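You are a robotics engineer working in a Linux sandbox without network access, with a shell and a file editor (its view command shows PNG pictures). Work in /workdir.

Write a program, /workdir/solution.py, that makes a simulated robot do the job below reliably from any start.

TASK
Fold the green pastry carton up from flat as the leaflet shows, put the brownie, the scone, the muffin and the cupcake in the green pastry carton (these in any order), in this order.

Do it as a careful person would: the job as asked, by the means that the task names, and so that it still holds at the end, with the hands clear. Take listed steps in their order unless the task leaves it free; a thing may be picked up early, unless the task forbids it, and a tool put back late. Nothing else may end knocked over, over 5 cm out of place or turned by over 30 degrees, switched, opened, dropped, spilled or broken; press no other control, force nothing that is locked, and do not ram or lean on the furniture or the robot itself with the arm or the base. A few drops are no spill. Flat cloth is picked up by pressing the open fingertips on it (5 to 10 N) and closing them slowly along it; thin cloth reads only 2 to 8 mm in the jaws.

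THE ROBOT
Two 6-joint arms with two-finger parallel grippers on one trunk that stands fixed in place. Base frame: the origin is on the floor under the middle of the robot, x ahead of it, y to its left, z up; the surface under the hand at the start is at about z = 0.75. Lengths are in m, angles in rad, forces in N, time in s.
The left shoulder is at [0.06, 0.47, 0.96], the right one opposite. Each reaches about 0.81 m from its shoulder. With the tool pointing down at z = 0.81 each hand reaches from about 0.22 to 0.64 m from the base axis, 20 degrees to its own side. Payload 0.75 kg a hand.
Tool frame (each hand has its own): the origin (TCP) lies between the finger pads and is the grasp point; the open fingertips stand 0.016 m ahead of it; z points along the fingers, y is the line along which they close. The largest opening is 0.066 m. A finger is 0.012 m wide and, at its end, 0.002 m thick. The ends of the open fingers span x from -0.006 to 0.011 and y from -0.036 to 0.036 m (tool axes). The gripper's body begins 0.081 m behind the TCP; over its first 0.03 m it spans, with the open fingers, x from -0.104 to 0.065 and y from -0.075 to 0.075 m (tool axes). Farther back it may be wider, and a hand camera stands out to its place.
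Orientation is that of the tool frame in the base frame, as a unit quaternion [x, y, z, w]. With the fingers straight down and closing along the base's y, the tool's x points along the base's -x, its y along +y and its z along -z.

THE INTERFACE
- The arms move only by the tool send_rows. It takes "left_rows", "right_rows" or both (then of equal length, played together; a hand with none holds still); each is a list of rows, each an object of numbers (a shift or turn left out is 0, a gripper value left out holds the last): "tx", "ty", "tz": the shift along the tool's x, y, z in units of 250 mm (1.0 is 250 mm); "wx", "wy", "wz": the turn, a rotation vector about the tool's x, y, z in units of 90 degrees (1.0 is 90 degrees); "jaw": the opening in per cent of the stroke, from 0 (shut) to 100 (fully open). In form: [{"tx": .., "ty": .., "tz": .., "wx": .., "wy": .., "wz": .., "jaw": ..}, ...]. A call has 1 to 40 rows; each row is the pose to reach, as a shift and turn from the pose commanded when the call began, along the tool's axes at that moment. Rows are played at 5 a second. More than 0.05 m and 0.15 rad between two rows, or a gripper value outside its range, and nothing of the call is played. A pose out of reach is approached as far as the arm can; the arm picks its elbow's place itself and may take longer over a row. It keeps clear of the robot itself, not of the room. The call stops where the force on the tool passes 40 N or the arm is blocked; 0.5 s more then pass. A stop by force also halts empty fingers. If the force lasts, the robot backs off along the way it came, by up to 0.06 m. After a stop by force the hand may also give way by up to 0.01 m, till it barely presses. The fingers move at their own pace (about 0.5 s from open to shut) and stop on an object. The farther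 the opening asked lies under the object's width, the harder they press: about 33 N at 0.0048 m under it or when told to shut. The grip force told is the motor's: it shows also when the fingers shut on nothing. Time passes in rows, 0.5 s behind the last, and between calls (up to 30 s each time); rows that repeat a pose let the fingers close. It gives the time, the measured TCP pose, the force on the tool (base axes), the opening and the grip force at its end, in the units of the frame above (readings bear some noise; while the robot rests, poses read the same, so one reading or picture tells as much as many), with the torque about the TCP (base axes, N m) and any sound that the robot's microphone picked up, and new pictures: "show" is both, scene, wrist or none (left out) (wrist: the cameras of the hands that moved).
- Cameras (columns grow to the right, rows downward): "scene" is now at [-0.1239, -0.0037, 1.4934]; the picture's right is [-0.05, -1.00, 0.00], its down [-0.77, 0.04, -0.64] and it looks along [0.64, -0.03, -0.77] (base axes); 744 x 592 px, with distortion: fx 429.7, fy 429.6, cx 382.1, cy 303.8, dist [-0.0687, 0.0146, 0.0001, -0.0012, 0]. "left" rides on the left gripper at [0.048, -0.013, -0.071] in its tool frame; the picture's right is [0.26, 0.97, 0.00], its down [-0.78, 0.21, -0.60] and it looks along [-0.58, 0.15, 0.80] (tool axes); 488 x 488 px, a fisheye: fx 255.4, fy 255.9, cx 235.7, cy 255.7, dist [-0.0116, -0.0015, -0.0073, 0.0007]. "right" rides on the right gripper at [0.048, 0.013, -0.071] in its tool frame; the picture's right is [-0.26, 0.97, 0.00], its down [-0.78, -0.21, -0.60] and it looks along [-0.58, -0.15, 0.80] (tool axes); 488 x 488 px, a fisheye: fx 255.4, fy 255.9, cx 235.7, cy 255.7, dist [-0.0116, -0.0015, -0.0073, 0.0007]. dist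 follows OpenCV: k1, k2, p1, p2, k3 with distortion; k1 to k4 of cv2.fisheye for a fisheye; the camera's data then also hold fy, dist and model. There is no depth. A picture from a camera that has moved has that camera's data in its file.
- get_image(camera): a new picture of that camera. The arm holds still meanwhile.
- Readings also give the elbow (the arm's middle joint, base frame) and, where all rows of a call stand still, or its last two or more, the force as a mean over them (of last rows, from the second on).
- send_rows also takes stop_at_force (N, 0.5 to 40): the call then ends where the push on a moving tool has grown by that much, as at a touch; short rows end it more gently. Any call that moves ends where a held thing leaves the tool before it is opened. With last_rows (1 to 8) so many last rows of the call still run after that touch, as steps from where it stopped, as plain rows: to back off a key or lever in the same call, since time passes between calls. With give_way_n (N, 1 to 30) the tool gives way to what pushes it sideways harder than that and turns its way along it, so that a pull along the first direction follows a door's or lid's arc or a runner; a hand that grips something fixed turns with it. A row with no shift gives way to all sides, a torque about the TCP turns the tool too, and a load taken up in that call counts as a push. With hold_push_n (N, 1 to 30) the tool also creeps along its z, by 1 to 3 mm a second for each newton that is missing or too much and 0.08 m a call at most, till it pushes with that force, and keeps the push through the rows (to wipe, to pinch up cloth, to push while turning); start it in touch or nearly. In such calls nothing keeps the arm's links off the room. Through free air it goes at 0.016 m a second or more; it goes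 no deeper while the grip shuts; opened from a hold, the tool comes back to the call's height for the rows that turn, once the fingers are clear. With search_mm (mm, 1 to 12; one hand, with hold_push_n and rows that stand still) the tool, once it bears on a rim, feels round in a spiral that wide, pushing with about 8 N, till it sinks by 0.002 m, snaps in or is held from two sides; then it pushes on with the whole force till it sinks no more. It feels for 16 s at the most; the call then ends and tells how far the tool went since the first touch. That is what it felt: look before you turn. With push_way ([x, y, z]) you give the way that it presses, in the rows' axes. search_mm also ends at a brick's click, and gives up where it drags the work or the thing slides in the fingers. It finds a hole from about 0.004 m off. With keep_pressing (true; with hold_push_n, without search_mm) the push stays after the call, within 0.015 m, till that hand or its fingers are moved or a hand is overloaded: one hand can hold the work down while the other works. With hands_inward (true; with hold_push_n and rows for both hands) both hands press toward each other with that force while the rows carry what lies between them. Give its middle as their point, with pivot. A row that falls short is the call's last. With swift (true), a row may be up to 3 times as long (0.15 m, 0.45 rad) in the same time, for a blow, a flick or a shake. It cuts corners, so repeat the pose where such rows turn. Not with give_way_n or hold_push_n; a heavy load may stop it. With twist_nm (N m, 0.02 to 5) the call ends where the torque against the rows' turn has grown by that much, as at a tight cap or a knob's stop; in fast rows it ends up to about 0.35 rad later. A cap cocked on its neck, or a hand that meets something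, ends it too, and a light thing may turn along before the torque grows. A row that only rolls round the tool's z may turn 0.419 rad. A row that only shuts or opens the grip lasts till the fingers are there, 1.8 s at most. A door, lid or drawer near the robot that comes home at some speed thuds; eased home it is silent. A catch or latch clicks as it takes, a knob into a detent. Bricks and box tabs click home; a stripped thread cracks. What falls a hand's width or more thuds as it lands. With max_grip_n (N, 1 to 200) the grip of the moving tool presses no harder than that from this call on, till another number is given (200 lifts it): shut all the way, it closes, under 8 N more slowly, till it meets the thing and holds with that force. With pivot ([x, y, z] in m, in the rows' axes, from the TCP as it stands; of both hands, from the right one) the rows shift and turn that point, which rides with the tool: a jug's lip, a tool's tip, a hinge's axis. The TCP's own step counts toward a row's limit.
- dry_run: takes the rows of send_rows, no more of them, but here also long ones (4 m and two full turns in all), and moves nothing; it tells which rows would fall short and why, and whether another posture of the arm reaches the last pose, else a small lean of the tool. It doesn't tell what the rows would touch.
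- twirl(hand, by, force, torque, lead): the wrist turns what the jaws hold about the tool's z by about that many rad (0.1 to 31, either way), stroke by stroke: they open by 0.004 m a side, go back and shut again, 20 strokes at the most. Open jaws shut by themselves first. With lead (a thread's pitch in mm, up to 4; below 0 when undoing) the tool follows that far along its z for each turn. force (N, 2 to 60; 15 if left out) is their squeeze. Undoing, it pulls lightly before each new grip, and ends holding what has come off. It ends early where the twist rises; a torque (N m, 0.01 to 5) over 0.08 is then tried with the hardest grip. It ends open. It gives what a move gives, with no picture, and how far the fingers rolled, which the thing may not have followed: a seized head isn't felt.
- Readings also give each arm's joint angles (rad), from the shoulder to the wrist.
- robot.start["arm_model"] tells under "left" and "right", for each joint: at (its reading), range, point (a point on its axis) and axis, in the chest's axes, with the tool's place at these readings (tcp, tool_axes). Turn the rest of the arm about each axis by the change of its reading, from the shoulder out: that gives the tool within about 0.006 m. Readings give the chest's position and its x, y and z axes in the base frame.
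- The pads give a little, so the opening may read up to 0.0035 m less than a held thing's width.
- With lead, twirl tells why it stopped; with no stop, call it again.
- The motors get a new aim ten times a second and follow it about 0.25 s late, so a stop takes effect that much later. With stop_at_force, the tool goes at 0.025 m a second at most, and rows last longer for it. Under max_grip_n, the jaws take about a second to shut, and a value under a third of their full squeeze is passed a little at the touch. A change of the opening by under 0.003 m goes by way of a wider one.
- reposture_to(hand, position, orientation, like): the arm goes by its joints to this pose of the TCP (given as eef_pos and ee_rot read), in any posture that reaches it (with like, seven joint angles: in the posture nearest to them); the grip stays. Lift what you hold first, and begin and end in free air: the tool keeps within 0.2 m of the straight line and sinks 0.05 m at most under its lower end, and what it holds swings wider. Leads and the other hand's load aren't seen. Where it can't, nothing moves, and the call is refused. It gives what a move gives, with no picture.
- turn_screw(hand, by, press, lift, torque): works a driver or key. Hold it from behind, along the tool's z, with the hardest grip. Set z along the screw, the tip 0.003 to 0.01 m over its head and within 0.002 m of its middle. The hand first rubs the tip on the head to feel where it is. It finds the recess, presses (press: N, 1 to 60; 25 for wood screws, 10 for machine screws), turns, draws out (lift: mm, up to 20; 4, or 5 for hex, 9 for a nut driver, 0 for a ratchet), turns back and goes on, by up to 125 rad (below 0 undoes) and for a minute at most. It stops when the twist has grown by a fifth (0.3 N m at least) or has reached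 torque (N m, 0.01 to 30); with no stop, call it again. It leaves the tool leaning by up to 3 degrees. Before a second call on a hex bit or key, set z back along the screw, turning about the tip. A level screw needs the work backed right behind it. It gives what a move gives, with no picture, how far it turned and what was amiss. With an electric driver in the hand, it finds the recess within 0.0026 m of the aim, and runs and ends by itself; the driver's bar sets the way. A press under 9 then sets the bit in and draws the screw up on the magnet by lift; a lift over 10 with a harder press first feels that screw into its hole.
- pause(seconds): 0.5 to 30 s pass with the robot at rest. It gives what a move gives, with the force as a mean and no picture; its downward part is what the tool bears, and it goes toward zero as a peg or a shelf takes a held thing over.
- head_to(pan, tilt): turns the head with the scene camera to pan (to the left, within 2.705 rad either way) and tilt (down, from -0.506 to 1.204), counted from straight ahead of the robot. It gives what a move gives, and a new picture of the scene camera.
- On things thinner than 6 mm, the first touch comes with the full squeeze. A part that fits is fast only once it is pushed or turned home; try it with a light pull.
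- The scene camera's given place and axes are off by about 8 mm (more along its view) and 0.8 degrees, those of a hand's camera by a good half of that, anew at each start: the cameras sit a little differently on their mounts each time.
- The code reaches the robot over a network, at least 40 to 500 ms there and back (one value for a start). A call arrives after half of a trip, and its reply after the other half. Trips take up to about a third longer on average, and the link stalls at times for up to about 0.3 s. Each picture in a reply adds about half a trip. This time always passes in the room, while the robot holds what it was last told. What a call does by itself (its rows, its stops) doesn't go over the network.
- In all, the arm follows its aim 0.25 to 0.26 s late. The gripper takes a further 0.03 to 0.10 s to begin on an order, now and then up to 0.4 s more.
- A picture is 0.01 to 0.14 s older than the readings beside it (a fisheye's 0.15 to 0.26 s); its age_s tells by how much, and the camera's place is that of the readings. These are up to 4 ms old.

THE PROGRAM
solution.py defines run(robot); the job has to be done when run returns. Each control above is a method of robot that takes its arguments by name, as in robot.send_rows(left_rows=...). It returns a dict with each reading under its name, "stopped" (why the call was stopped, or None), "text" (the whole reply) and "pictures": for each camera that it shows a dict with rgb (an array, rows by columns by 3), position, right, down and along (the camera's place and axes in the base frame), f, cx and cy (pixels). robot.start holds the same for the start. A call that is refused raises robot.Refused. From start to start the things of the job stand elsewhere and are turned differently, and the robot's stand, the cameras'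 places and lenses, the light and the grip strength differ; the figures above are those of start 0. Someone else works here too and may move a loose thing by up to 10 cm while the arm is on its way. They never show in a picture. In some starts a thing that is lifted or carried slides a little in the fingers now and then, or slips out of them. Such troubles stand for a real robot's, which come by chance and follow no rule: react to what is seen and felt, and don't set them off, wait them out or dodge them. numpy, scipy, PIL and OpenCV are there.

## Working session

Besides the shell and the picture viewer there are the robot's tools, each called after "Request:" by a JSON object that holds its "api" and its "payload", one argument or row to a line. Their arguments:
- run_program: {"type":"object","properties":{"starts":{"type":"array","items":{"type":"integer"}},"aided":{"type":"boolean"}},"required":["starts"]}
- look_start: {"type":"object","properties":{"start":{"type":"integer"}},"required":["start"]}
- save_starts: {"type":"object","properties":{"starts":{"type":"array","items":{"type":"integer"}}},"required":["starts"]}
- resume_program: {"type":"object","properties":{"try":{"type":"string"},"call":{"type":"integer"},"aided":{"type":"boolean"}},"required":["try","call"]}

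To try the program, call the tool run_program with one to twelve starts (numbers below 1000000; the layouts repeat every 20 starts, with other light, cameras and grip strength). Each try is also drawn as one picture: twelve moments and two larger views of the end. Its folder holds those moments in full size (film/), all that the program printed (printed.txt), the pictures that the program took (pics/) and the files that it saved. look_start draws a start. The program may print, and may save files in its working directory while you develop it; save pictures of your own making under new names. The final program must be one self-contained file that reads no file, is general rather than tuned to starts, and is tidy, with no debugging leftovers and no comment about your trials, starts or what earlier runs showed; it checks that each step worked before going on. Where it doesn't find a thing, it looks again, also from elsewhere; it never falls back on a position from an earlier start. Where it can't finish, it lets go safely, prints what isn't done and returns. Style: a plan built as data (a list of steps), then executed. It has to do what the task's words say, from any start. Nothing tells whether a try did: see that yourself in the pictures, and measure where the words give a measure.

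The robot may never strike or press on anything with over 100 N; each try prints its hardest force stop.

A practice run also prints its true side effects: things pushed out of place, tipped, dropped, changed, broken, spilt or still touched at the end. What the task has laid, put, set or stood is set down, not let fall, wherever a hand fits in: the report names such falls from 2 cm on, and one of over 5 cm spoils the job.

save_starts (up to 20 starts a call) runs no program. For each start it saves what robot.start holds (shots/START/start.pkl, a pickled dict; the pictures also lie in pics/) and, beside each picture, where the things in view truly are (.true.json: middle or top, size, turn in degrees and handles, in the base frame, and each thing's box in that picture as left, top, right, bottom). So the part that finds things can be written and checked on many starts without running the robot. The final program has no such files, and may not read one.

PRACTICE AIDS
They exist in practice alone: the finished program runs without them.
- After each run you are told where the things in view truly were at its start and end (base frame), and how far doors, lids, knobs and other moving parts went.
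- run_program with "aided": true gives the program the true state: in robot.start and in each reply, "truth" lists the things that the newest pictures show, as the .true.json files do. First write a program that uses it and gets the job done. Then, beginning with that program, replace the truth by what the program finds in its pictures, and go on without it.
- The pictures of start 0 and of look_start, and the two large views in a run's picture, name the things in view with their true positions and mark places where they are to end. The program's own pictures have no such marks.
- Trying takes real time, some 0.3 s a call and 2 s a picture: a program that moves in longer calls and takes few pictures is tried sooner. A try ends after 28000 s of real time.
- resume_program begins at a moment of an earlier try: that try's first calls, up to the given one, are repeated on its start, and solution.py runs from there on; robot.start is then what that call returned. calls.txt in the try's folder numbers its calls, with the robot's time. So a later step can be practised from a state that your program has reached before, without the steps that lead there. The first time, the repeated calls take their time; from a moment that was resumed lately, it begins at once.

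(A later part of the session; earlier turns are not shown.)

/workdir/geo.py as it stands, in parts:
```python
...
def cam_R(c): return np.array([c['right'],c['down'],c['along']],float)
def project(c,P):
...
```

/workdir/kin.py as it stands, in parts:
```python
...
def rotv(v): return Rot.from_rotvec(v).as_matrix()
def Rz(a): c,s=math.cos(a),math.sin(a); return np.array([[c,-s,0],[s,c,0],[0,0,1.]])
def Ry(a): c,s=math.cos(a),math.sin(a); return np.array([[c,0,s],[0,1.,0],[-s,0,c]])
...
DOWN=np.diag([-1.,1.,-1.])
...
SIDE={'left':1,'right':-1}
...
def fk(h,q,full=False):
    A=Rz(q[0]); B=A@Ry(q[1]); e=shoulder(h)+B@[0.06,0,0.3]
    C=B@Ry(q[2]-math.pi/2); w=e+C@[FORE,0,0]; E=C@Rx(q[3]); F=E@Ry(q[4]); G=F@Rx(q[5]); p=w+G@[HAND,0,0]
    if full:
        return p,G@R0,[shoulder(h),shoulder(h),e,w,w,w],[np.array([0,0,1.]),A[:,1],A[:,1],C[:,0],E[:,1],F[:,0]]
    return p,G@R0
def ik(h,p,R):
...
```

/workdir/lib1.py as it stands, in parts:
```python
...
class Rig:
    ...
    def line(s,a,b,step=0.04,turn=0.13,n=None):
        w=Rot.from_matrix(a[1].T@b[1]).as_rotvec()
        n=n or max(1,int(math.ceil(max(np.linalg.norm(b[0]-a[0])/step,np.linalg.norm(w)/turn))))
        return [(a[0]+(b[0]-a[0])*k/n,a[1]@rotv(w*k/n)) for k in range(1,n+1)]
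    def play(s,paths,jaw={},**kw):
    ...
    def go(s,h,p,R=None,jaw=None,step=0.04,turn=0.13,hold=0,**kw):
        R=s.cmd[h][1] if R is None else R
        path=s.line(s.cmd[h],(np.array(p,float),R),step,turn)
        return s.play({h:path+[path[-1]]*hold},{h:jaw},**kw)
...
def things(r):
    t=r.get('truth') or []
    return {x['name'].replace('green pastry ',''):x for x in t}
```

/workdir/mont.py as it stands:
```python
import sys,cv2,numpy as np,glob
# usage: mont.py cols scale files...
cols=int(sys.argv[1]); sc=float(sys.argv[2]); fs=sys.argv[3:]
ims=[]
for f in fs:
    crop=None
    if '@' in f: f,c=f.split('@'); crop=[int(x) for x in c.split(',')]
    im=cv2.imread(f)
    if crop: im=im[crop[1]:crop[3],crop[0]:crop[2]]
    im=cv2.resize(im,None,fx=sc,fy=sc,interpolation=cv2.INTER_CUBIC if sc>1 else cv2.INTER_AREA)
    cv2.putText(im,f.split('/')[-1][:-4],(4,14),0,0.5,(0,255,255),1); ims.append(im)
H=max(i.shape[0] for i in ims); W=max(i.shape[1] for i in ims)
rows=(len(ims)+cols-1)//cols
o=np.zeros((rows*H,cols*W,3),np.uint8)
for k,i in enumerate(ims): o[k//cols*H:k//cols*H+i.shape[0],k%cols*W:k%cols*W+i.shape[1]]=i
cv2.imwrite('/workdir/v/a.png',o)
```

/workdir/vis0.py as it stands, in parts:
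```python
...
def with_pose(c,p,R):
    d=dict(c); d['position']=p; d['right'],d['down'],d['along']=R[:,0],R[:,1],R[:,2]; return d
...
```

View /workdir/v/a.png

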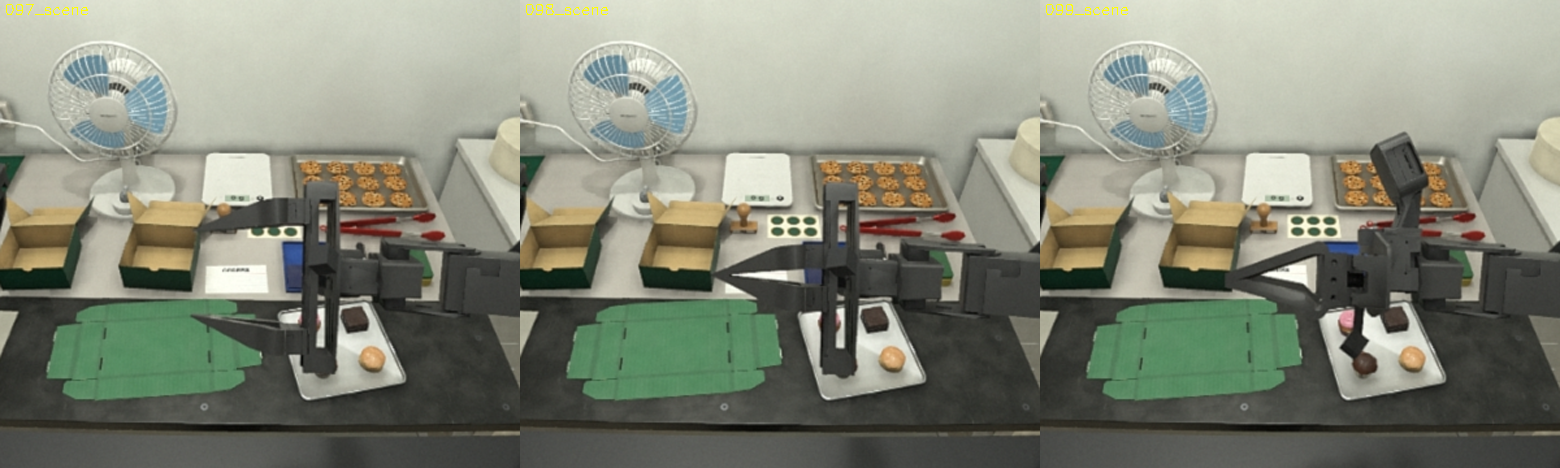

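View /workdir/v/b.png

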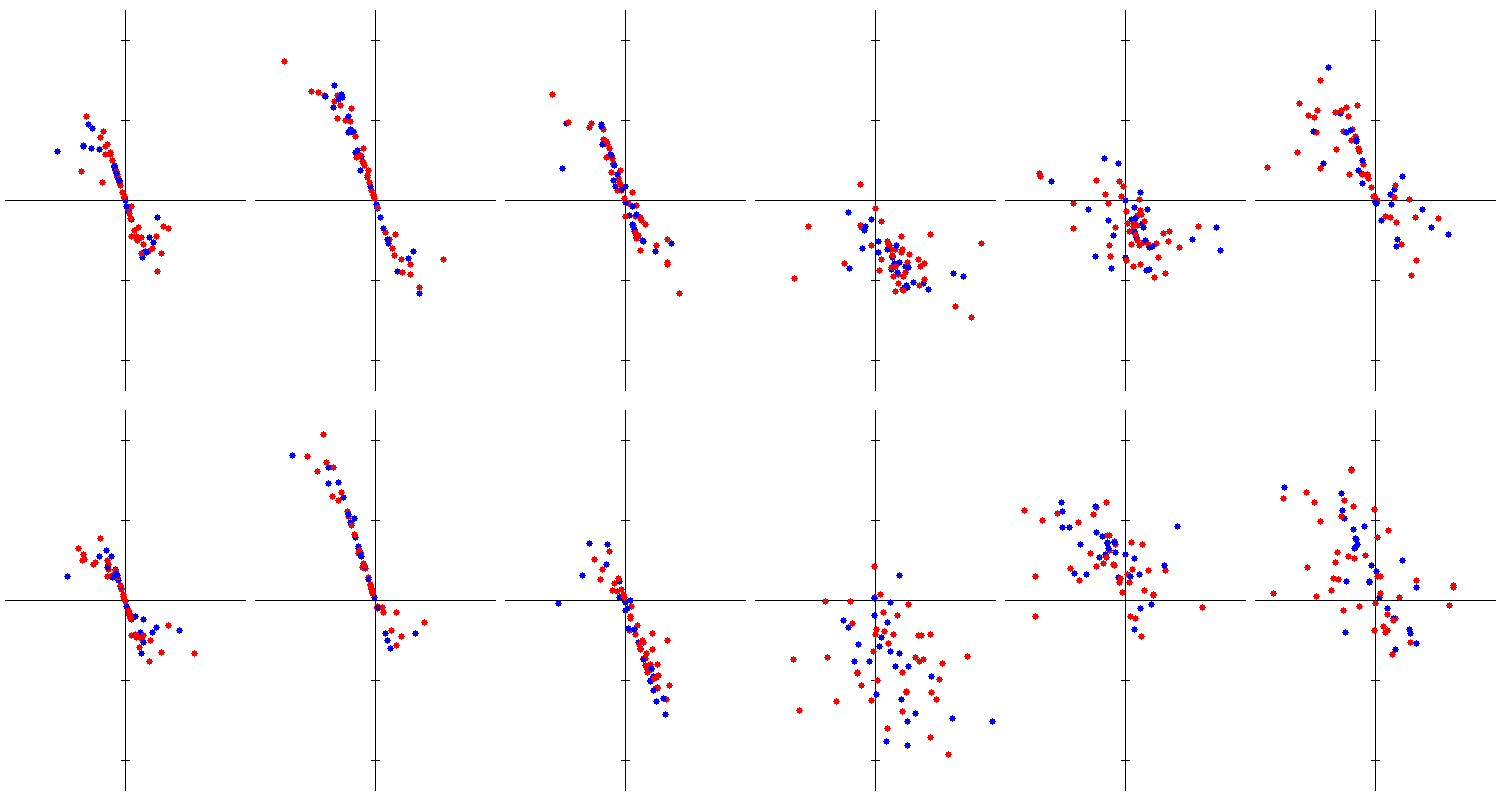

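```bash
cd /workdir; cat > t6.py <<'EOF'
for f in ('geo','kin'): exec(open(f+'.py').read())
import pickle
np.set_printoptions(suppress=True,linewidth=220,formatter={'float':lambda x:f'{x:6.1f}'})
log=pickle.load(open('runs/005_start12/log.pkl','rb'))
h='left'
for k in range(1,30):
    a,b=log[k-1][h],log[k][h]
    p,R,pts,ax=fk(h,b[1],True); tau=np.array([np.cross(z,p-o)@b[2]+z@b[3] for o,z in zip(pts,ax)])
    print(k,b[5],'dc',(b[0]-a[0])*1e3,'dm',(b[1]-a[1])*1e3,'e',(b[1]-b[0])*1e3,'tau',tau[:3],tau[3:]*10,'xyz',(b[4][0]-fk(h,b[0])[0])*1e3)
EOF
python3 t6.py
```

```text
1 5 dc [   7.3   -9.0    9.9   -5.2    9.5   -4.9] dm [   4.0   -7.0   -2.0   -4.0   12.0    4.0] e [  -9.0   13.1    1.2    1.9   -5.2   -2.2] tau [  -0.3    0.9   -1.5] [  -0.8  -14.6   -0.0] xyz [  -3.4   -2.3   -5.5]
2 1 dc [  -1.4    2.6    8.4   14.6   -1.3   -2.0] dm [   1.0   -2.0    2.0    2.0    0.0    0.0] e [  -6.6    8.4   -5.2  -10.7   -3.9   -0.2] tau [  -0.9    0.2   -1.6] [  -5.6  -12.7   -1.2] xyz [  -1.7   -4.6   -1.9]
3 3 dc [  -2.1    3.9    2.8    0.9   -1.4   -3.4] dm [   0.0    0.0    5.0    2.0   -3.0    0.0] e [  -4.5    4.6   -3.1   -9.6   -5.5    3.2] tau [  -0.3   -0.7   -3.0] [  -3.4  -17.0   -0.9] xyz [  -0.9   -3.8   -0.6]
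4 8 dc [ -22.0   18.7   14.0  -15.2   23.7  -39.8] dm [ -14.0    6.0    9.0   -9.0   26.0  -39.0] e [   3.5   -8.1   -8.0   -3.4   -3.3    4.0] tau [   0.7   -1.4   -0.9] [   3.8   -0.6    1.4] xyz [   3.4   -1.8    5.9]
5 2 dc [   0.0   -8.3  -12.4   11.9  -18.1   10.3] dm [   0.0    0.0    0.0    5.0  -16.0    7.0] e [   3.5    0.2    4.4  -10.3   -1.2    0.7] tau [   0.0    0.8    1.8] [  -0.9    9.2   -1.2] xyz [  -1.1    0.7   -0.8]
6 5 dc [   1.6    6.1   -0.1    3.5   -2.6   11.3] dm [   0.0    1.0    0.0    7.0   -1.0    5.0] e [   1.9   -4.9    4.5   -6.8    0.4   -5.6] tau [   0.2    0.5    3.0] [  -0.7   17.9   -1.4] xyz [  -1.1    0.3    1.1]
7 1 dc [   1.6    0.5    0.9    5.5   -5.1    1.0] dm [   0.0    0.0   -2.0    4.0  -14.0    6.0] e [   0.3   -5.5    1.6   -8.3   -8.5   -0.5] tau [  -0.1   -0.3   -0.6] [  -2.0   -1.7   -1.1] xyz [  -0.2   -1.6    1.6]
8 3 dc [ -15.2   22.0   18.4   30.3   -7.6  -22.5] dm [  -5.0   20.0    9.0   24.0   -2.0   -7.0] e [  10.4   -7.5   -7.8  -14.6   -3.0   15.0] tau [   0.4   -1.5   -1.5] [   2.0   -2.8    1.0] xyz [   3.8   -1.1    5.6]
9 8 dc [  -6.3    0.5   -1.2  -20.4    4.3  -15.9] dm [ -10.0    1.0    4.0   -9.0    2.0  -25.0] e [   6.8   -6.9   -2.6   -3.2   -5.3    5.9] tau [   0.2   -1.3   -0.7] [   3.1    0.3    1.9] xyz [   3.6   -0.3    4.2]
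10 2 dc [   3.1   -5.8    1.9    3.8   -9.8   -0.2] dm [   0.0    0.0    0.0    0.0   -9.0    0.0] e [   3.6   -1.1   -4.4   -7.0   -4.4    6.1] tau [  -0.2   -1.0   -2.4] [  -0.4  -11.4    0.4] xyz [   1.6   -1.3    1.9]
11 5 dc [   3.5   -1.7   -3.0    1.1    0.5    3.0] dm [   0.0    0.0    1.0    0.0    3.0    0.0] e [   0.1    0.6   -0.4   -8.1   -2.0    3.1] tau [  -0.1   -0.1    0.3] [  -0.1    1.9   -0.5] xyz [  -0.9   -1.0    0.3]
12 1 dc [   0.2   16.0  -25.4   27.4  -10.2   32.4] dm [   0.0    9.0  -21.0   26.0   -3.0   25.0] e [  -0.0   -6.4    4.0   -9.5    5.2   -4.4] tau [   0.4    0.6    3.1] [  -0.4   18.4   -1.5] xyz [  -2.7    0.4    1.8]
13 3 dc [  15.3  -15.8   10.3  -21.5   -6.2   -3.3] dm [  12.0    2.0    0.0  -20.0   -9.0    1.0] e [  -3.3   11.5   -6.3   -8.0    2.4   -0.1] tau [  -0.2    0.3   -1.2] [  -1.6   -8.8   -1.1] xyz [  -1.8   -2.4   -2.2]
14 8 dc [   6.1   -3.6   -2.3   10.3   -3.9   -6.1] dm [   3.0   -2.0    2.0   10.0  -12.0    0.0] e [  -6.4   13.0   -2.0   -8.3   -5.7    6.0] tau [  -0.3    0.3   -2.5] [  -1.0  -19.1    0.9] xyz [  -2.5   -3.1   -4.7]
15 2 dc [   2.1   -3.2   -1.7   -0.3    2.3   -1.2] dm [   2.0   -2.0    2.0    0.0    3.0    0.0] e [  -6.5   14.3    1.7   -8.0   -5.0    7.3] tau [  -0.0    1.2   -0.9] [  -0.6  -12.2    0.1] xyz [  -3.3   -2.5   -6.0]
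16 5 dc [   1.1  -22.1   23.5    4.1  -39.4   23.5] dm [   2.0  -19.0   10.0    3.0  -31.0   14.0] e [  -5.6   17.3  -11.7   -9.1    3.3   -2.2] tau [  -0.4   -0.1   -3.5] [  -3.5  -22.5   -1.4] xyz [  -1.3   -3.7   -4.0]
17 1 dc [   1.6    4.5    6.7  -19.5    8.0    6.7] dm [   0.0    0.0   13.0  -12.0    0.0    4.0] e [  -7.1   12.8   -5.5   -1.6   -4.7   -5.0] tau [  -0.5    0.0   -3.2] [  -2.4  -20.8   -0.9] xyz [  -0.9   -3.2   -3.5]
18 3 dc [   3.9    0.8   -0.0    6.8   13.3  -11.8] dm [   5.0   -2.0    1.0   -3.0   14.0    5.0] e [  -6.0   10.0   -4.4  -11.4   -4.0   11.8] tau [  -0.4    0.4   -2.8] [  -1.8  -20.6    0.5] xyz [  -1.7   -4.0   -2.9]
19 8 dc [  -0.5    0.1   -1.0   -0.2    2.1    0.3] dm [   2.0    0.0    0.0    0.0   -2.0    0.0] e [  -3.5    9.9   -3.4  -11.2   -8.0   11.5] tau [  -0.6   -0.2   -2.8] [  -3.1  -17.5    0.4] xyz [  -1.5   -3.5   -3.0]
20 2 dc [ -16.5   23.2    8.9   -1.3   28.4    6.2] dm [  -4.0    6.0    6.0    2.0   33.0   -2.0] e [   9.0   -7.3   -6.4   -7.9   -3.4    3.4] tau [  -0.1   -1.3   -1.4] [  -0.5   -4.5    0.2] xyz [   4.0   -0.4    5.3]
21 5 dc [  13.9    3.1   -7.6   -2.7   12.7  -19.8] dm [   0.0    3.0    0.0    0.0    7.0  -12.0] e [  -4.9   -7.4    1.2   -5.2   -9.2   11.2] tau [  -0.2   -0.9    0.3] [   1.0    5.8    1.5] xyz [  -0.7   -3.4    3.1]
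22 1 dc [  -2.4   -5.3   -4.5   -6.8   -6.8   -9.3] dm [   0.0    0.0    0.0   -4.0    0.0  -16.0] e [  -2.5   -2.1    5.7   -2.4   -2.4    4.5] tau [   0.2    0.9    2.5] [   1.9   12.9    1.4] xyz [  -2.5    0.0   -0.1]
23 3 dc [   1.4   -2.4    0.3    5.8   -2.0    4.0] dm [   0.0    0.0   -2.0    2.0   -1.0    0.0] e [  -3.9    0.2    3.4   -6.2   -1.4    0.5] tau [  -0.2    0.8    1.7] [  -1.4    8.6   -0.4] xyz [  -2.9   -1.0   -0.8]
24 8 dc [   2.8  -22.3  -10.1  -32.9   -5.1   -4.0] dm [   2.0   -9.0   -4.0  -30.0   -7.0    0.0] e [  -4.7   13.5    9.6   -3.3   -3.4    4.5] tau [  -0.4    1.5    0.3] [  -1.2   -4.0   -0.1] xyz [  -4.4    0.8   -7.3]
25 2 dc [   8.4    3.7  -13.9   16.2    0.6   15.6] dm [  11.0   -1.0  -14.0    9.0    3.0   14.0] e [  -2.1    8.8    9.5  -10.5   -1.0    2.9] tau [  -0.3    1.9    2.0] [  -2.8    4.7   -1.3] xyz [  -5.1    0.2   -5.7]
26 5 dc [   0.2    0.2    1.0   -2.9    2.3   -5.0] dm [   0.0    0.0   -1.0   -2.0    0.0    0.0] e [  -2.4    8.6    7.6   -9.5   -3.3    7.9] tau [  -0.1    1.5    1.1] [   0.4    1.2    0.3] xyz [  -4.0   -0.4   -4.9]
27 1 dc [  -1.1    0.1   -1.9    3.4   -3.1   -1.0] dm [   0.0    0.0    0.0    2.0   -7.0    0.0] e [  -1.3    8.5    9.4  -10.9   -7.2    8.9] tau [  -0.2    0.9   -0.0] [  -0.6   -3.5    0.6] xyz [  -3.5   -0.3   -5.0]
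28 3 dc [  11.3    3.6  -13.2    9.0  -41.1   17.6] dm [   8.0    0.0  -13.0   10.0  -31.0    6.0] e [  -4.6    4.9    9.7  -10.0    3.0   -2.8] tau [  -0.4    1.5    2.1] [  -3.6    8.4   -1.6] xyz [  -6.1    0.2   -3.9]
29 8 dc [  -7.4   12.0   12.9  -11.3    9.7    4.9] dm [   0.0    1.0    0.0   -7.0    5.0    8.0] e [   2.9   -6.1   -3.2   -5.6   -1.8    0.3] tau [  -0.2   -1.2   -1.3] [  -0.4   -3.6   -0.1] xyz [   1.8   -0.8    4.1]
```

```bash
cd /workdir; cat > t7.py <<'EOF'
for f in ('geo','kin','vis0'): exec(open(f+'.py').read())
import pickle
T,am,log=pickle.load(open('runs/004_start12/log.pkl','rb'))
ims=[]
for k in (6,5,3):
    h,r=log[k]; c=r['pictures'][h]; Rm=Rot.from_quat(r[h+'_ee_rot']).as_matrix(); w=r[h+'_width']
    cam=with_pose(c,np.array([0.0484,-0.013,-0.071])+[-0.0062,0.0055,0.0004],rotv(np.array([-0.12,0.17,0.76])*D)@Rm.T@cam_R(c).T)
    im=cv2.resize((255*(c['rgb'][...,::-1]/255.)**0.6).astype(np.uint8),None,fx=5,fy=5,interpolation=cv2.INTER_CUBIC)
    for s in (1,-1):
        for x in (-0.006,0,0.006):
            for z in (0.016,0.006,-0.004):
                u=(project(cam,[[x,s*w/2,z]])[0]+0.5)*5; cv2.circle(im,(int(u[0]),int(u[1])),2,(0,0,255) if z>0.01 else (255,255,0),-1)
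    ims.append(im[750:1350,550:1850] if k==6 else im[800:1300,850:1500])
cv2.imwrite('v/a.png',np.vstack([ims[0],np.hstack(ims[1:])]))
EOF
python3 t7.py; python3 -c "
import cv2,glob,numpy as np
f=sorted(glob.glob('runs/005_start12/pics/*scene.png'))[-3:]
a=[cv2.resize((255*(cv2.imread(x)[265:400,335:470]/255.)**0.6).astype(np.uint8),None,fx=4,fy=4,interpolation=cv2.INTER_CUBIC) for x in f]
cv2.imwrite('v/b.png',np.hstack(a))"
```

```text
(no output)
```

View /workdir/v/a.png

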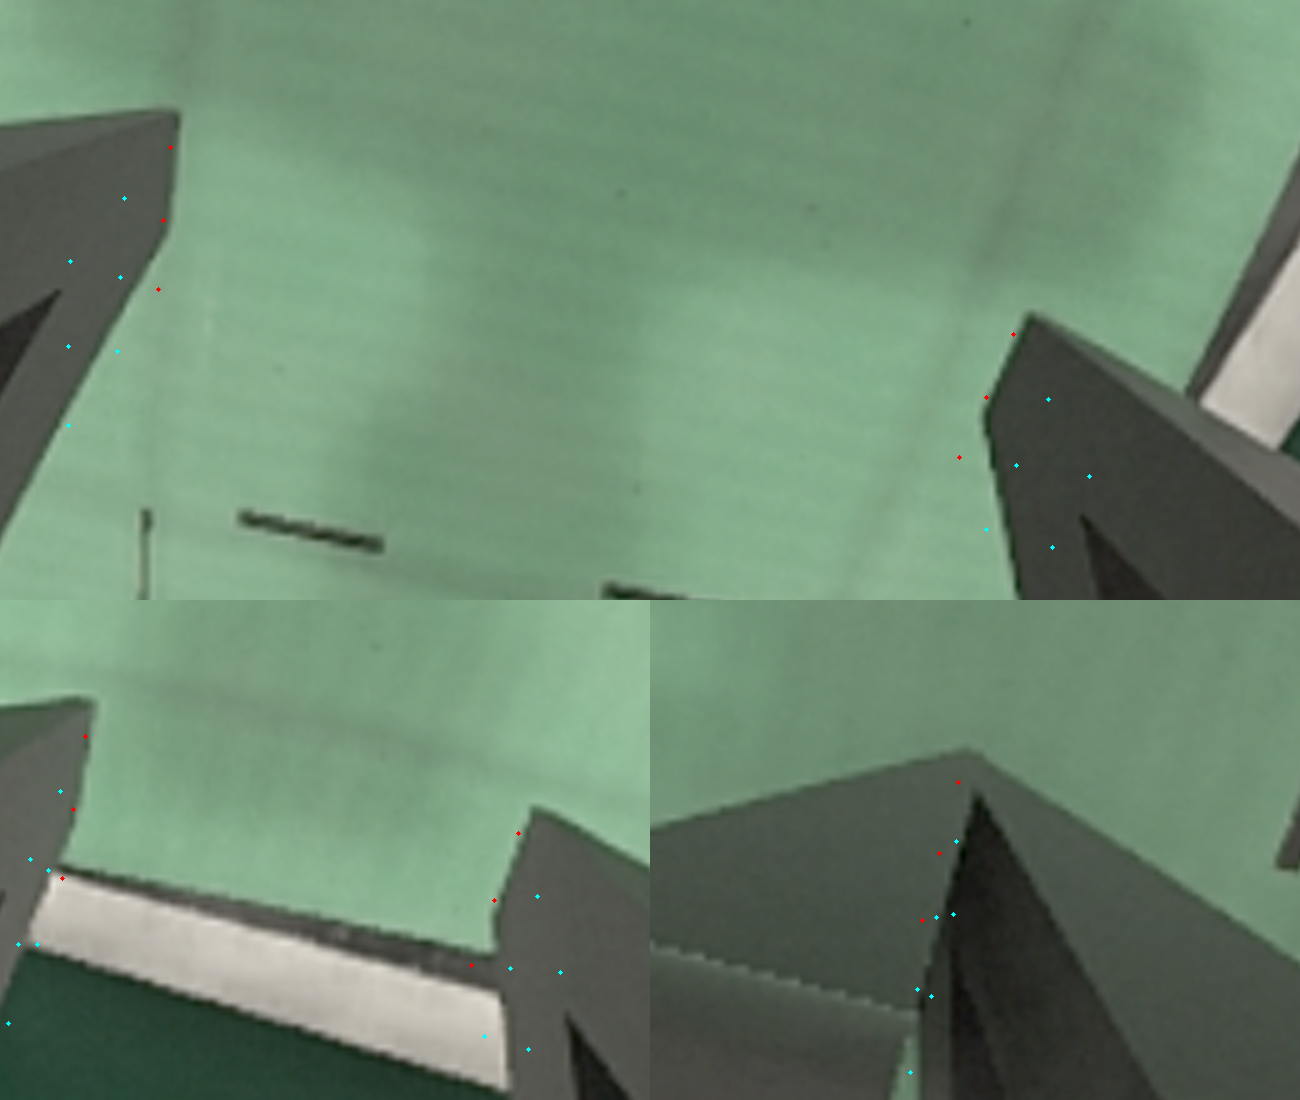

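View /workdir/v/b.png

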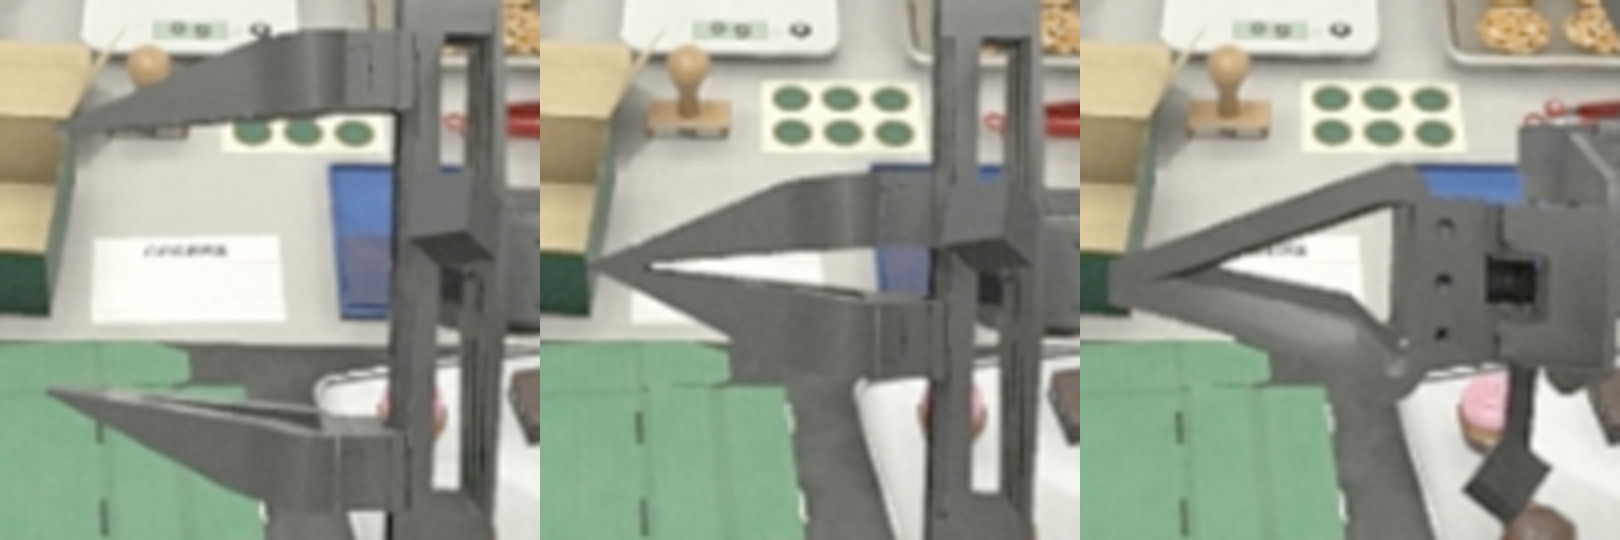

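```bash
cd /workdir
cat > lib2.py <<'EOF'
TIP=np.array([-0.004,0.0,0.016])
class Exp(Rig):
    BAND=np.array([5.5,9.5,7.5,2.5,2.,4.])*1e-3
    def __init__(s,robot,dq=None,psi=None):
        Rig.__init__(s,robot); s.dq=dq or {h:np.zeros(6) for h in SIDE}
        s.bias={h:np.zeros(6) for h in SIDE}; s.aim={h:s.q(h) for h in SIDE}; s.dirs={h:np.zeros(6) for h in SIDE}
        s.frame()
    def frame(s):
        T=things(s.last); s.o=np.array(T['carton']['centre']); s.o[2]=0.75; s.psi=(T['carton']['yaw']+90)*D
    def world(s,p,R): return s.o+Rz(s.psi)@np.array(p,float),Rz(s.psi)@R
    def toq(s,h,p,R):
        P,Q=s.world(p,R); q=ik(h,P-Q@TIP,Q); assert q is not None,(h,p); return q-s.dq[h]
    def ofq(s,h,q):
        P,Q=fk(h,q+s.dq[h]); return Rz(-s.psi)@(P+Q@TIP-s.o),Rz(-s.psi)@Q
    def tip(s,h): return s.ofq(h,s.q(h))
    def goal(s,h): return s.ofq(h,s.aim[h])
    def rows(s,h,path):
        out=[]; prev=s.aim[h]
        for w in path:
            q=s.toq(h,w[0],w[1]); d=q-prev; prev=q
            s.dirs[h]=np.clip(s.dirs[h]+d/0.002,-1,1)
            out.append(fk(h,q+s.dirs[h]*s.BAND-s.bias[h])+tuple(w[2:]))
        s.aim[h]=prev; return out
    def follow(s,paths,**kw):
        r=s.play({h:s.rows(h,p) for h,p in paths.items()},**kw)
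        if r['stopped']:
            for h in paths: s.aim[h]=s.q(h); s.dirs[h]*=0
        return r
    def to(s,h,p,R=None,jaw=None,step=0.025,turn=0.1,hold=0,learn=False,**kw):
        a=s.goal(h); R=a[1] if R is None else R
        path=s.line(a,(np.array(p,float),R),step,turn)
        r=s.follow({h:path+[path[-1]]*hold},jaw={h:jaw},**kw)
        if learn: s.learn(h)
        return r
    def learn(s,h): s.bias[h]=s.bias[h]+0.6*(s.q(h)-s.aim[h])
    def st(s,h,tag=''):
        p,R=s.tip(h); pg,Rg=s.goal(h); T=things(s.last)
        ang=' '.join(f"{''.join(w[0] for w in n.split()[1:])}={x['now']:.0f}" for n,x in sorted(T.items()) if 'now' in x)
        c=T['carton']; cc=Rz(-s.psi)@(np.array(c['centre'])-s.o)*1e3
        print(f"{tag:8s} {s.last['time_s']:.0f}s {h[0]} tip {np.round(p*1e3,1)} e {np.round((p-pg)*1e3,1)} r {np.round(Rot.from_matrix(R@Rg.T).as_rotvec()/D,1)} F {np.round(s.last[h+'_contact_force']).astype(int)} w {s.last[h+'_width']*1e3:.1f} g {s.last[h+'_gripper_force']:.0f} | c {np.round(cc).astype(int)} {c['yaw']+90-s.psi/D:.0f} t{c['tilt']} {ang}")
DQ12={'left':np.array([0.06,0,0.2,-0.07,-0.07,0.0])*D,'right':np.array([.38,-.74,.78,.66,-2.16,2.0])*D}
def mm(*a): return np.array(a,float)*1e-3
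def pct(w): return float(np.clip(w/66*100,0,100))
EOF
cat > e1.py <<'EOF'
def run(robot):
    g=Exp(robot,DQ12); g.psi=5.4*D; h='left'
    g.go('right',[0.33,-0.35,1.05],DOWN); g.aim['right']=g.q('right')
    B=Rz(-90*D)@DOWN
    # front wall: finger A inside (+u), finger B outside (-u)
    def pose(uA,zA,v,w,roll):
        R=Ry(roll*D)@B; d=Ry(roll*D)@np.array([-1.,0,0])
        return mm(uA,v,zA)+d*w/2000,R,pct(w)
    p,R,j=pose(-48,40,20,62,-1.4)
    g.to(h,p+[0,0,0.06],R,jaw=j,learn=True); g.st(h,'above')
    g.to(h,p,R,learn=True); g.st(h)
    g.to(h,p-[0,0,0.02],R,learn=True,step=0.01); g.st(h)
    g.to(h,p-[0,0,0.033],R,learn=True,step=0.01,show='wrist'); g.st(h)
    for z in (3,0,-3):
        g.follow({h:[pose(-48,z,20,62,-1.4)]*2}); g.st(h,f'z{z}')
    for w in (58,54,50):
        g.follow({h:[pose(-48,-3,20,w,-1.4)]*3},show='wrist'); g.st(h,f'w{w}')
    for w,roll in ((50,3),(50,7),(48,12),(46,18),(42,25),(36,32),(30,35),(20,35)):
        g.follow({h:[pose(-48,-3,20,w,roll)]*3},show='wrist'); g.st(h,f'r{roll}')
    g.follow({h:[pose(-48,-3,20,62,35)]*3},show='wrist'); g.st(h,'open')
    p,R=g.goal(h); g.to(h,p+[0,0,0.08],show='wrist'); g.st(h,'up')
EOF
cat geo.py kin.py lib1.py lib2.py e1.py > solution.py
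```

```text
(no output)
```

Request:
{"api": "run_program", "payload": {
  "starts": [12],
  "aided": true
}}

```text
start 12: the program ran to its end; ended at 38 s after 21 calls; force stops 0; side effects: none; picture: runs/006_start12/film.png
truly, at the start (base frame, m): green pastry carton middle [0.384, 0.145, 0.751], turned -85.0 degrees; brownie middle [0.436, -0.225, 0.767], turned -79.0 degrees; green pastry carton inside top [0.388, 0.146, 0.752], turned -85.0 degrees; scone middle [0.347, -0.241, 0.77], turned -69.0 degrees; muffin middle [0.331, -0.153, 0.776], turned -64.0 degrees; cupcake middle [0.419, -0.136, 0.78], turned -74.0 degrees; green pastry carton front wall middle [0.303, 0.138, 0.751], turned to 0.0 degrees (shut 90.0, open 0.0); steel platter middle [0.383, -0.189, 0.755], turned -79.0 degrees; green pastry carton right front ear middle [0.316, 0.014, 0.751], turned to 0.0 degrees (shut 90.0, open 0.0); green pastry carton right outer wall middle [0.396, 0.024, 0.751], turned to 0.0 degrees (shut 90.0, open 0.0); green pastry carton right wall top middle [0.398, 0.001, 0.751], turned to 0.0 degrees (shut 90.0, open 0.0); green pastry carton back wall middle [0.466, 0.153, 0.751], turned to -0.0 degrees (shut 90.0, open 0.0); green pastry carton right inner wall middle [0.4, -0.022, 0.751], turned to 0.0 degrees (shut 90.0, open 0.0); green pastry carton right back ear middle [0.476, 0.029, 0.751], turned to 0.0 degrees (shut 90.0, open 0.0); green pastry carton left front ear middle [0.292, 0.262, 0.751], turned to 0.0 degrees (shut 90.0, open 0.0); green pastry carton left outer wall middle [0.373, 0.267, 0.751], turned to 0.0 degrees (shut 90.0, open 0.0)
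truly, at the end (base frame, m): green pastry carton middle [0.39, 0.141, 0.751], turned -85.0 degrees; brownie middle [0.436, -0.225, 0.767], turned -79.0 degrees; green pastry carton inside top [0.394, 0.141, 0.752], turned -85.0 degrees; scone middle [0.347, -0.241, 0.77], turned -69.0 degrees; muffin middle [0.331, -0.153, 0.776], turned -64.0 degrees; cupcake middle [0.419, -0.136, 0.78], turned -74.0 degrees; green pastry carton front wall middle [0.308, 0.134, 0.751], turned to 1.1 degrees (shut 90.0, open 0.0); green pastry carton left front ear middle [0.299, 0.258, 0.752], turned to 0.8 degrees (shut 90.0, open 0.0); green pastry carton left outer wall middle [0.379, 0.262, 0.751], turned to 0.6 degrees (shut 90.0, open 0.0); green pastry carton left wall top middle [0.377, 0.286, 0.751], turned to 0.0 degrees (shut 90.0, open 0.0); green pastry carton right front ear middle [0.321, 0.009, 0.751], turned to 0.2 degrees (shut 90.0, open 0.0); green pastry carton back wall middle [0.472, 0.148, 0.751], turned to 0.0 degrees (shut 90.0, open 0.0); green pastry carton left inner wall middle [0.375, 0.308, 0.752], turned to -0.0 degrees (shut 90.0, open 0.0); green pastry carton right outer wall middle [0.401, 0.019, 0.751], turned to 0.2 degrees (shut 90.0, open 0.0); green pastry carton left back ear middle [0.459, 0.272, 0.751], turned to 0.1 degrees (shut 90.0, open 0.0); green pastry carton right wall top middle [0.403, -0.004, 0.751], turned to -0.1 degrees (shut 90.0, open 0.0)
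truly, parts that move: green pastry carton front wall turns from 90 (shut) to 0 (open) degrees: 0 at the start, 0 to 1.1 on the way, 1.1 at the end; green pastry carton right front ear turns from 90 (shut) to 0 (open) degrees: 0 at the start, 0 to 0.2 on the way, 0.2 at the end; green pastry carton right outer wall turns from 90 (shut) to 0 (open) degrees: 0 at the start, 0 to 0.2 on the way, 0.2 at the end; green pastry carton right wall top turns from 90 (shut) to 0 (open) degrees: 0 at the start, -0.1 to 0 on the way, -0.1 at the end; green pastry carton back wall turns from 90 (shut) to 0 (open) degrees: -0 at the start, -0 to -0 on the way, 0 at the end; green pastry carton right inner wall turns from 90 (shut) to 0 (open) degrees: 0 at the start, 0 to 0 on the way, 0 at the end; green pastry carton right back ear turns from 90 (shut) to 0 (open) degrees: 0 at the start, 0 to 0 on the way, 0 at the end; green pastry carton left front ear turns from 90 (shut) to 0 (open) degrees: 0 at the start, 0 to 0.8 on the way, 0.8 at the end
F [-2  2 14] w 61.4 g 0 | c [0 0 1] -0 t0 bw=-0 fw=0 lbe=0 lfe=0 liw=-0 low=0 lwt=0 rfe=0 row=0 rwt=0
w58      16s l tip [-75.9  19.6   0.5] e [ 1.1 -0.4  4.2] r [ 0.  -0.1  0.1] F [-9 10 14] w 57.7 g 0 | c [ 1 -1  1] -0 t0 bw=-0 fw=0 lbe=0 lfe=0 liw=-0 low=0 lwt=-0 rfe=0 row=0 rwt=-0
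w54      18s l tip [-74.5  18.6   0.5] e [ 0.5 -1.4  4.2] r [-0.1 -0.  -0. ] F [-8  9 12] w 55.5 g 4 | c [ 2 -2  1] -0 t0 bw=-0 fw=0 lbe=0 lfe=0 liw=-0 low=0 lwt=-0 rfe=0 row=0 rwt=-0
w50      20s l tip [-73.8  18.3   0.7] e [-0.8 -1.7  4.3] r [-0.   0.1 -0.1] F [-7  5 13] w 55.2 g 11 | c [ 2 -2  1] -0 t0 bw=-0 fw=0 lbe=0 lfe=0 liw=-0 low=0 lwt=-0 rfe=0 row=0 rwt=-0
r3       21s l tip [-71.6  17.    2.5] e [ 1.4 -3.   4.2] r [-0.4 -0.1 -0.2] F [-6  6 11] w 49.6 g 0 | c [ 4 -3  1] -0 t0 bw=0 fw=1 lbe=-0 lfe=0 liw=-0 low=0 lwt=-0 rfe=0 row=0 rwt=-0
r7       23s l tip [-71.5  17.3   4.3] e [ 1.3 -2.7  4.3] r [-0.5  0.1 -0.2] F [-7  8 11] w 49.9 g 0 | c [ 4 -3  1] -0 t0 bw=0 fw=1 lbe=-0 lfe=0 liw=-0 low=0 lwt=-0 rfe=0 row=0 rwt=-0
r12      25s l tip [-70.1  16.7   6.7] e [ 1.4 -3.3  4.7] r [-0.8  0.1 -0.1] F [-7  7 11] w 47.1 g 0 | c [ 3 -3  1] -0 t0 bw=0 fw=1 lbe=-0 lfe=0 liw=-0 low=0 lwt=-0 rfe=0 row=0 rwt=-0
r18      27s l tip [-68.8  16.9   8.8] e [ 1.1 -3.1  4.7] r [-0.7  0.1 -0.1] F [-8  7 10] w 45.0 g 0 | c [ 3 -3  1] -0 t0 bw=0 fw=1 lbe=-0 lfe=0 liw=-0 low=0 lwt=-0 rfe=0 row=0 rwt=-0
r25      28s l tip [-66.7  17.4  10.3] e [ 0.4 -2.6  4.5] r [-0.5  0.5 -0.1] F [-7  6 10] w 40.6 g 0 | c [ 2 -4  1] -0 t0 bw=0 fw=1 lbe=-0 lfe=0 liw=-0 low=0 lwt=-0 rfe=0 row=0 rwt=-0
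r32      30s l tip [-64.5  16.8  11.1] e [-1.2 -3.2  4.5] r [-0.8  0.4 -0.1] F [-10   6  10] w 34.4 g 0 | c [ 1 -4  1] -0 t0 bw=0 fw=1 lbe=-0 lfe=0 liw=-0 low=0 lwt=-0 rfe=0 row=0 rwt=-0
r35      32s l tip [-62.2  17.   10.7] e [-1.9 -3.   5.1] r [-0.7  0.7 -0.1] F [-10   7  10] w 28.8 g 0 | c [ 0 -4  1] -0 t0 bw=0 fw=1 lbe=-0 lfe=0 liw=-0 low=0 lwt=-0 rfe=0 row=0 rwt=-0
r35      34s l tip [-60.3  16.5   7.4] e [-4.1 -3.5  4.7] r [-0.6  1.1 -0.4] F [-11   8  11] w 18.0 g 0 | c [ 0 -5  1] -0 t0 bw=0 fw=1 lbe=-0 lfe=0 liw=-0 low=0 lwt=-0 rfe=0 row=0 rwt=-0
open     36s l tip [-70.2  16.3  19.7] e [ 3.2 -3.7  5. ] r [-1.5 -0.2  0.4] F [10 -6  1] w 61.4 g 0 | c [ 7 -6  1] -0 t0 bw=0 fw=1 lbe=0 lfe=1 liw=-0 low=1 lwt=0 rfe=0 row=0 rwt=-0
up       38s l tip [-74.1  19.3  92.2] e [-0.7 -0.7 -2.6] r [-0.2  0.7 -0.2] F [-1  1 -6] w 61.7 g 0 | c [ 6 -5  1] -0 t0 bw=0 fw=1 lbe=0 lfe=1 liw=-0 low=1 lwt=0 rfe=0 row=0 rwt=-0
```

```bash
cd /workdir; R=runs/006_start12; head -8 $R/printed.txt | cut -c1-120; python3 mont.py 2 2.2 $(ls $R/pics/*left.png | sed -n '2p;4,6p' | sed 's/$/@80,130,400,330/')
```

```text
above    6s l tip [-80.   19.7  96.8] e [-1.  -0.3 -2.4] r [ 0.1 -0.2  0. ] F [ 4 -7  0] w 62.0 g 0 | c [0 0 1] -0 t0 bw
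         7s l tip [-78.5  18.7  42.3] e [ 0.5 -1.3  3.1] r [-0.3  0.   0. ] F [ 0 -1  4] w 62.0 g 0 | c [0 0 1] -0 t0 bw
         9s l tip [-77.5  19.2  19.5] e [ 1.4 -0.8  0.3] r [-0.1 -0.2  0.1] F [ 2 -1  4] w 62.0 g 0 | c [0 0 1] -0 t0 bw
         10s l tip [-78.   20.1   6.4] e [1.  0.1 0.1] r [-0.1 -0.2  0.2] F [ 2 -1  2] w 62.0 g 0 | c [0 0 1] -0 t0 bw=-
z3       12s l tip [-79.2  20.3   2.1] e [-0.2  0.3 -0.2] r [-0.1  0.1  0.2] F [ 0 -2  4] w 62.0 g 0 | c [0 0 1] -0 t0 b
z0       13s l tip [-78.5  20.7   0.5] e [0.5 0.7 1.3] r [-0.1  0.1  0.3] F [-2  1  9] w 61.7 g 0 | c [0 0 1] -0 t0 bw=-
z-3      14s l tip [-78.3  20.3   0.5] e [0.7 0.3 4.3] r [-0.2  0.   0.3] F [-2  2 14] w 61.4 g 0 | c [0 0 1] -0 t0 bw=-
w58      16s l tip [-75.9  19.6   0.5] e [ 1.1 -0.4  4.2] r [ 0.  -0.1  0.1] F [-9 10 14] w 57.7 g 0 | c [ 1 -1  1] -0 t
```

View /workdir/v/a.png

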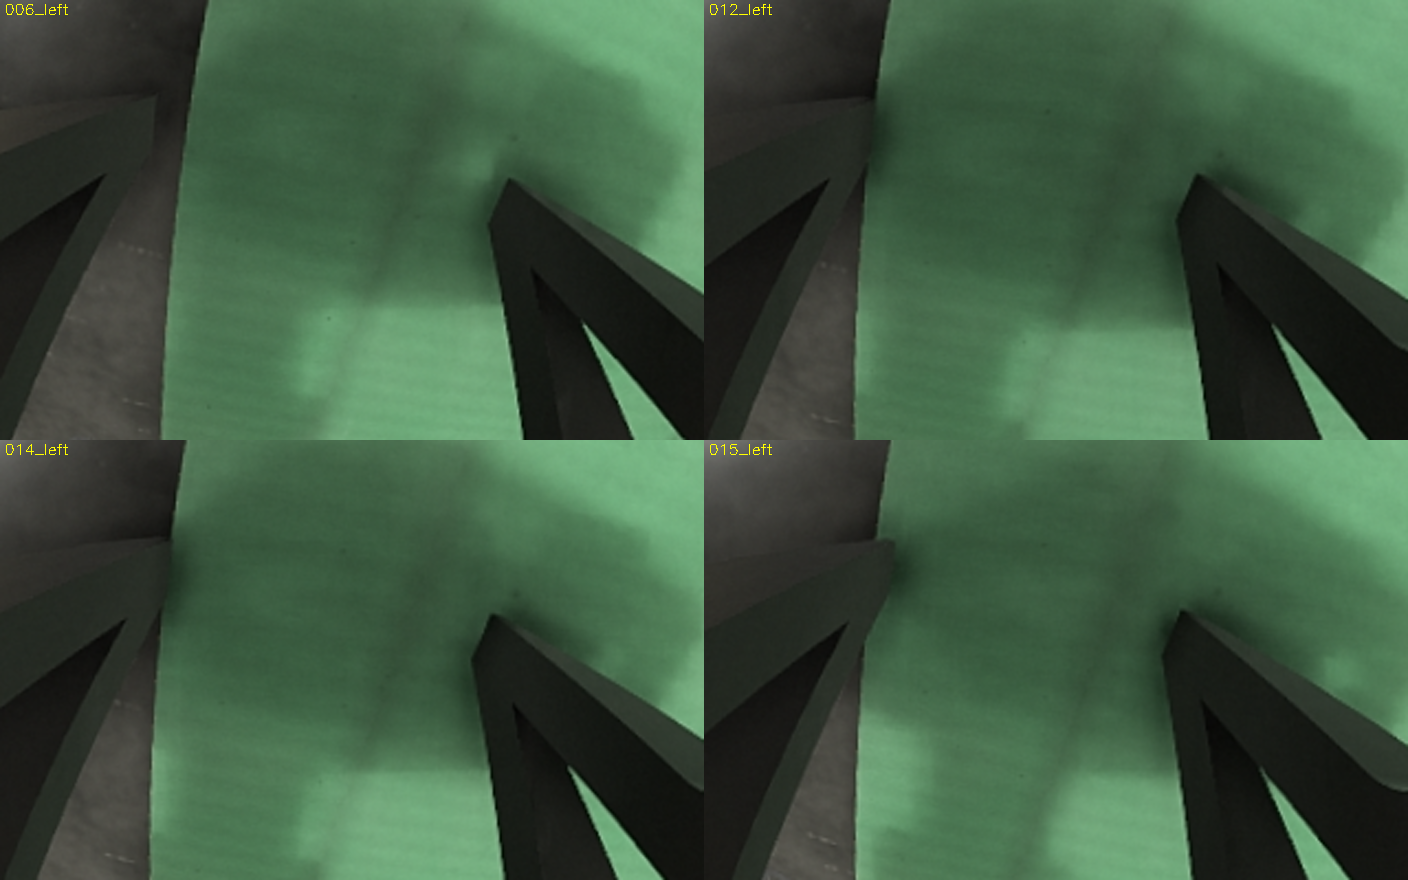

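```bash
cd /workdir; cat >> lib2.py <<'EOF'
import builtins
LOG=open('log.txt','w')
def print(*a): builtins.print(*a,file=LOG,flush=True)
def ang(g,n): 
    x=things(g.last).get('carton '+n); return None if x is None else x['now']
EOF
cat > e1.py <<'EOF'
def run(robot):
    g=Exp(robot,DQ12); g.psi=5.4*D; h='left'
    g.go('right',[0.33,-0.35,1.05],DOWN); g.aim['right']=g.q('right')
    B=Rz(-90*D)@DOWN
    def pose(uA,zA,v,w,roll,jw=None):
        R=Ry(roll*D)@B; d=Ry(roll*D)@np.array([-1.,0,0])
        return mm(uA,v,zA)+d*w/2000,R,pct(w if jw is None else jw)
    p,R,j=pose(-48,40,20,62,-1.4)
    g.to(h,p+[0,0,0.06],R,jaw=j,learn=True); g.st(h,'above')
    g.to(h,p,R,learn=True)
    g.to(h,p-[0,0,0.02],R,learn=True,step=0.01)
    for force,r0 in ((2,-2),(4,-2),(7,-2),(20,-3)):
        g.frame(); g.psi=5.4*D
        g.to(h,pose(-48,8,20,62,r0)[0],pose(-48,8,20,62,r0)[1],jaw=pct(62),step=0.01,max_grip_n=200)
        g.follow({h:[pose(-48,z,20,62,r0) for z in (4,0,-3,-3)]}); g.st(h,f'f{force}')
        g.follow({h:[pose(-48,-3,20,56,r0,0)]*8},max_grip_n=force,show='wrist'); g.st(h,f'pinch')
        for roll in (-1,0,1,2,4,7):
            g.follow({h:[pose(-48,-3,20,56,roll,0)]*2}); print(roll,ang(g,'front wall'),g.last['left_width'],g.last['left_gripper_force'],np.round(g.tip(h)[0]*1e3,1))
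            if g.last['left_width']<0.045: break
        p,R=g.goal(h); g.to(h,p+[0,0,0.015],hold=1); g.st(h,'up')
        g.to(h,p+[0,0,0.015],jaw=pct(62),max_grip_n=200)
    # two hands
    g.frame(); g.psi=5.4*D
    g.to(h,mm(-90,50,60),B,jaw=100)
    H=Rz(50*D)@Ry(-42*D)@DOWN
    g.to('right',mm(0,-75,80),H,jaw=0,learn=True); g.to('right',mm(0,-75,20),H,learn=True); g.to('right',mm(0,-75,-3),H,step=0.005); g.st('right','hold')
    for tilt in (15,30):
        R=Ry(-tilt*D)@B; d=Ry(-tilt*D)@np.array([1.,0,0]); w=30
        P=lambda u,z:(mm(u,50,z)+d*w/2000,R,pct(w))
        g.to(h,P(-112,20)[0],R,jaw=pct(w),learn=True); g.to(h,P(-112,8)[0],R,learn=True)
        for u,z in ((-112,2),(-112,-2),(-107,-2),(-104,-2),(-101,-2),(-98,-2),(-98,1),(-98,4),(-96,8),(-94,14)):
            g.follow({h:[P(u,z)]*2},show='wrist' if u==-98 and z in(-2,4) else 'none'); g.st(h,f't{tilt}'); print('     B',np.round((g.tip(h)[0]-d*w/2000)*1e3,1),ang(g,'front wall'))
        g.to(h,P(-112,30)[0],R)
EOF
cat geo.py kin.py lib1.py lib2.py e1.py > solution.py
```

```text
(no output)
```

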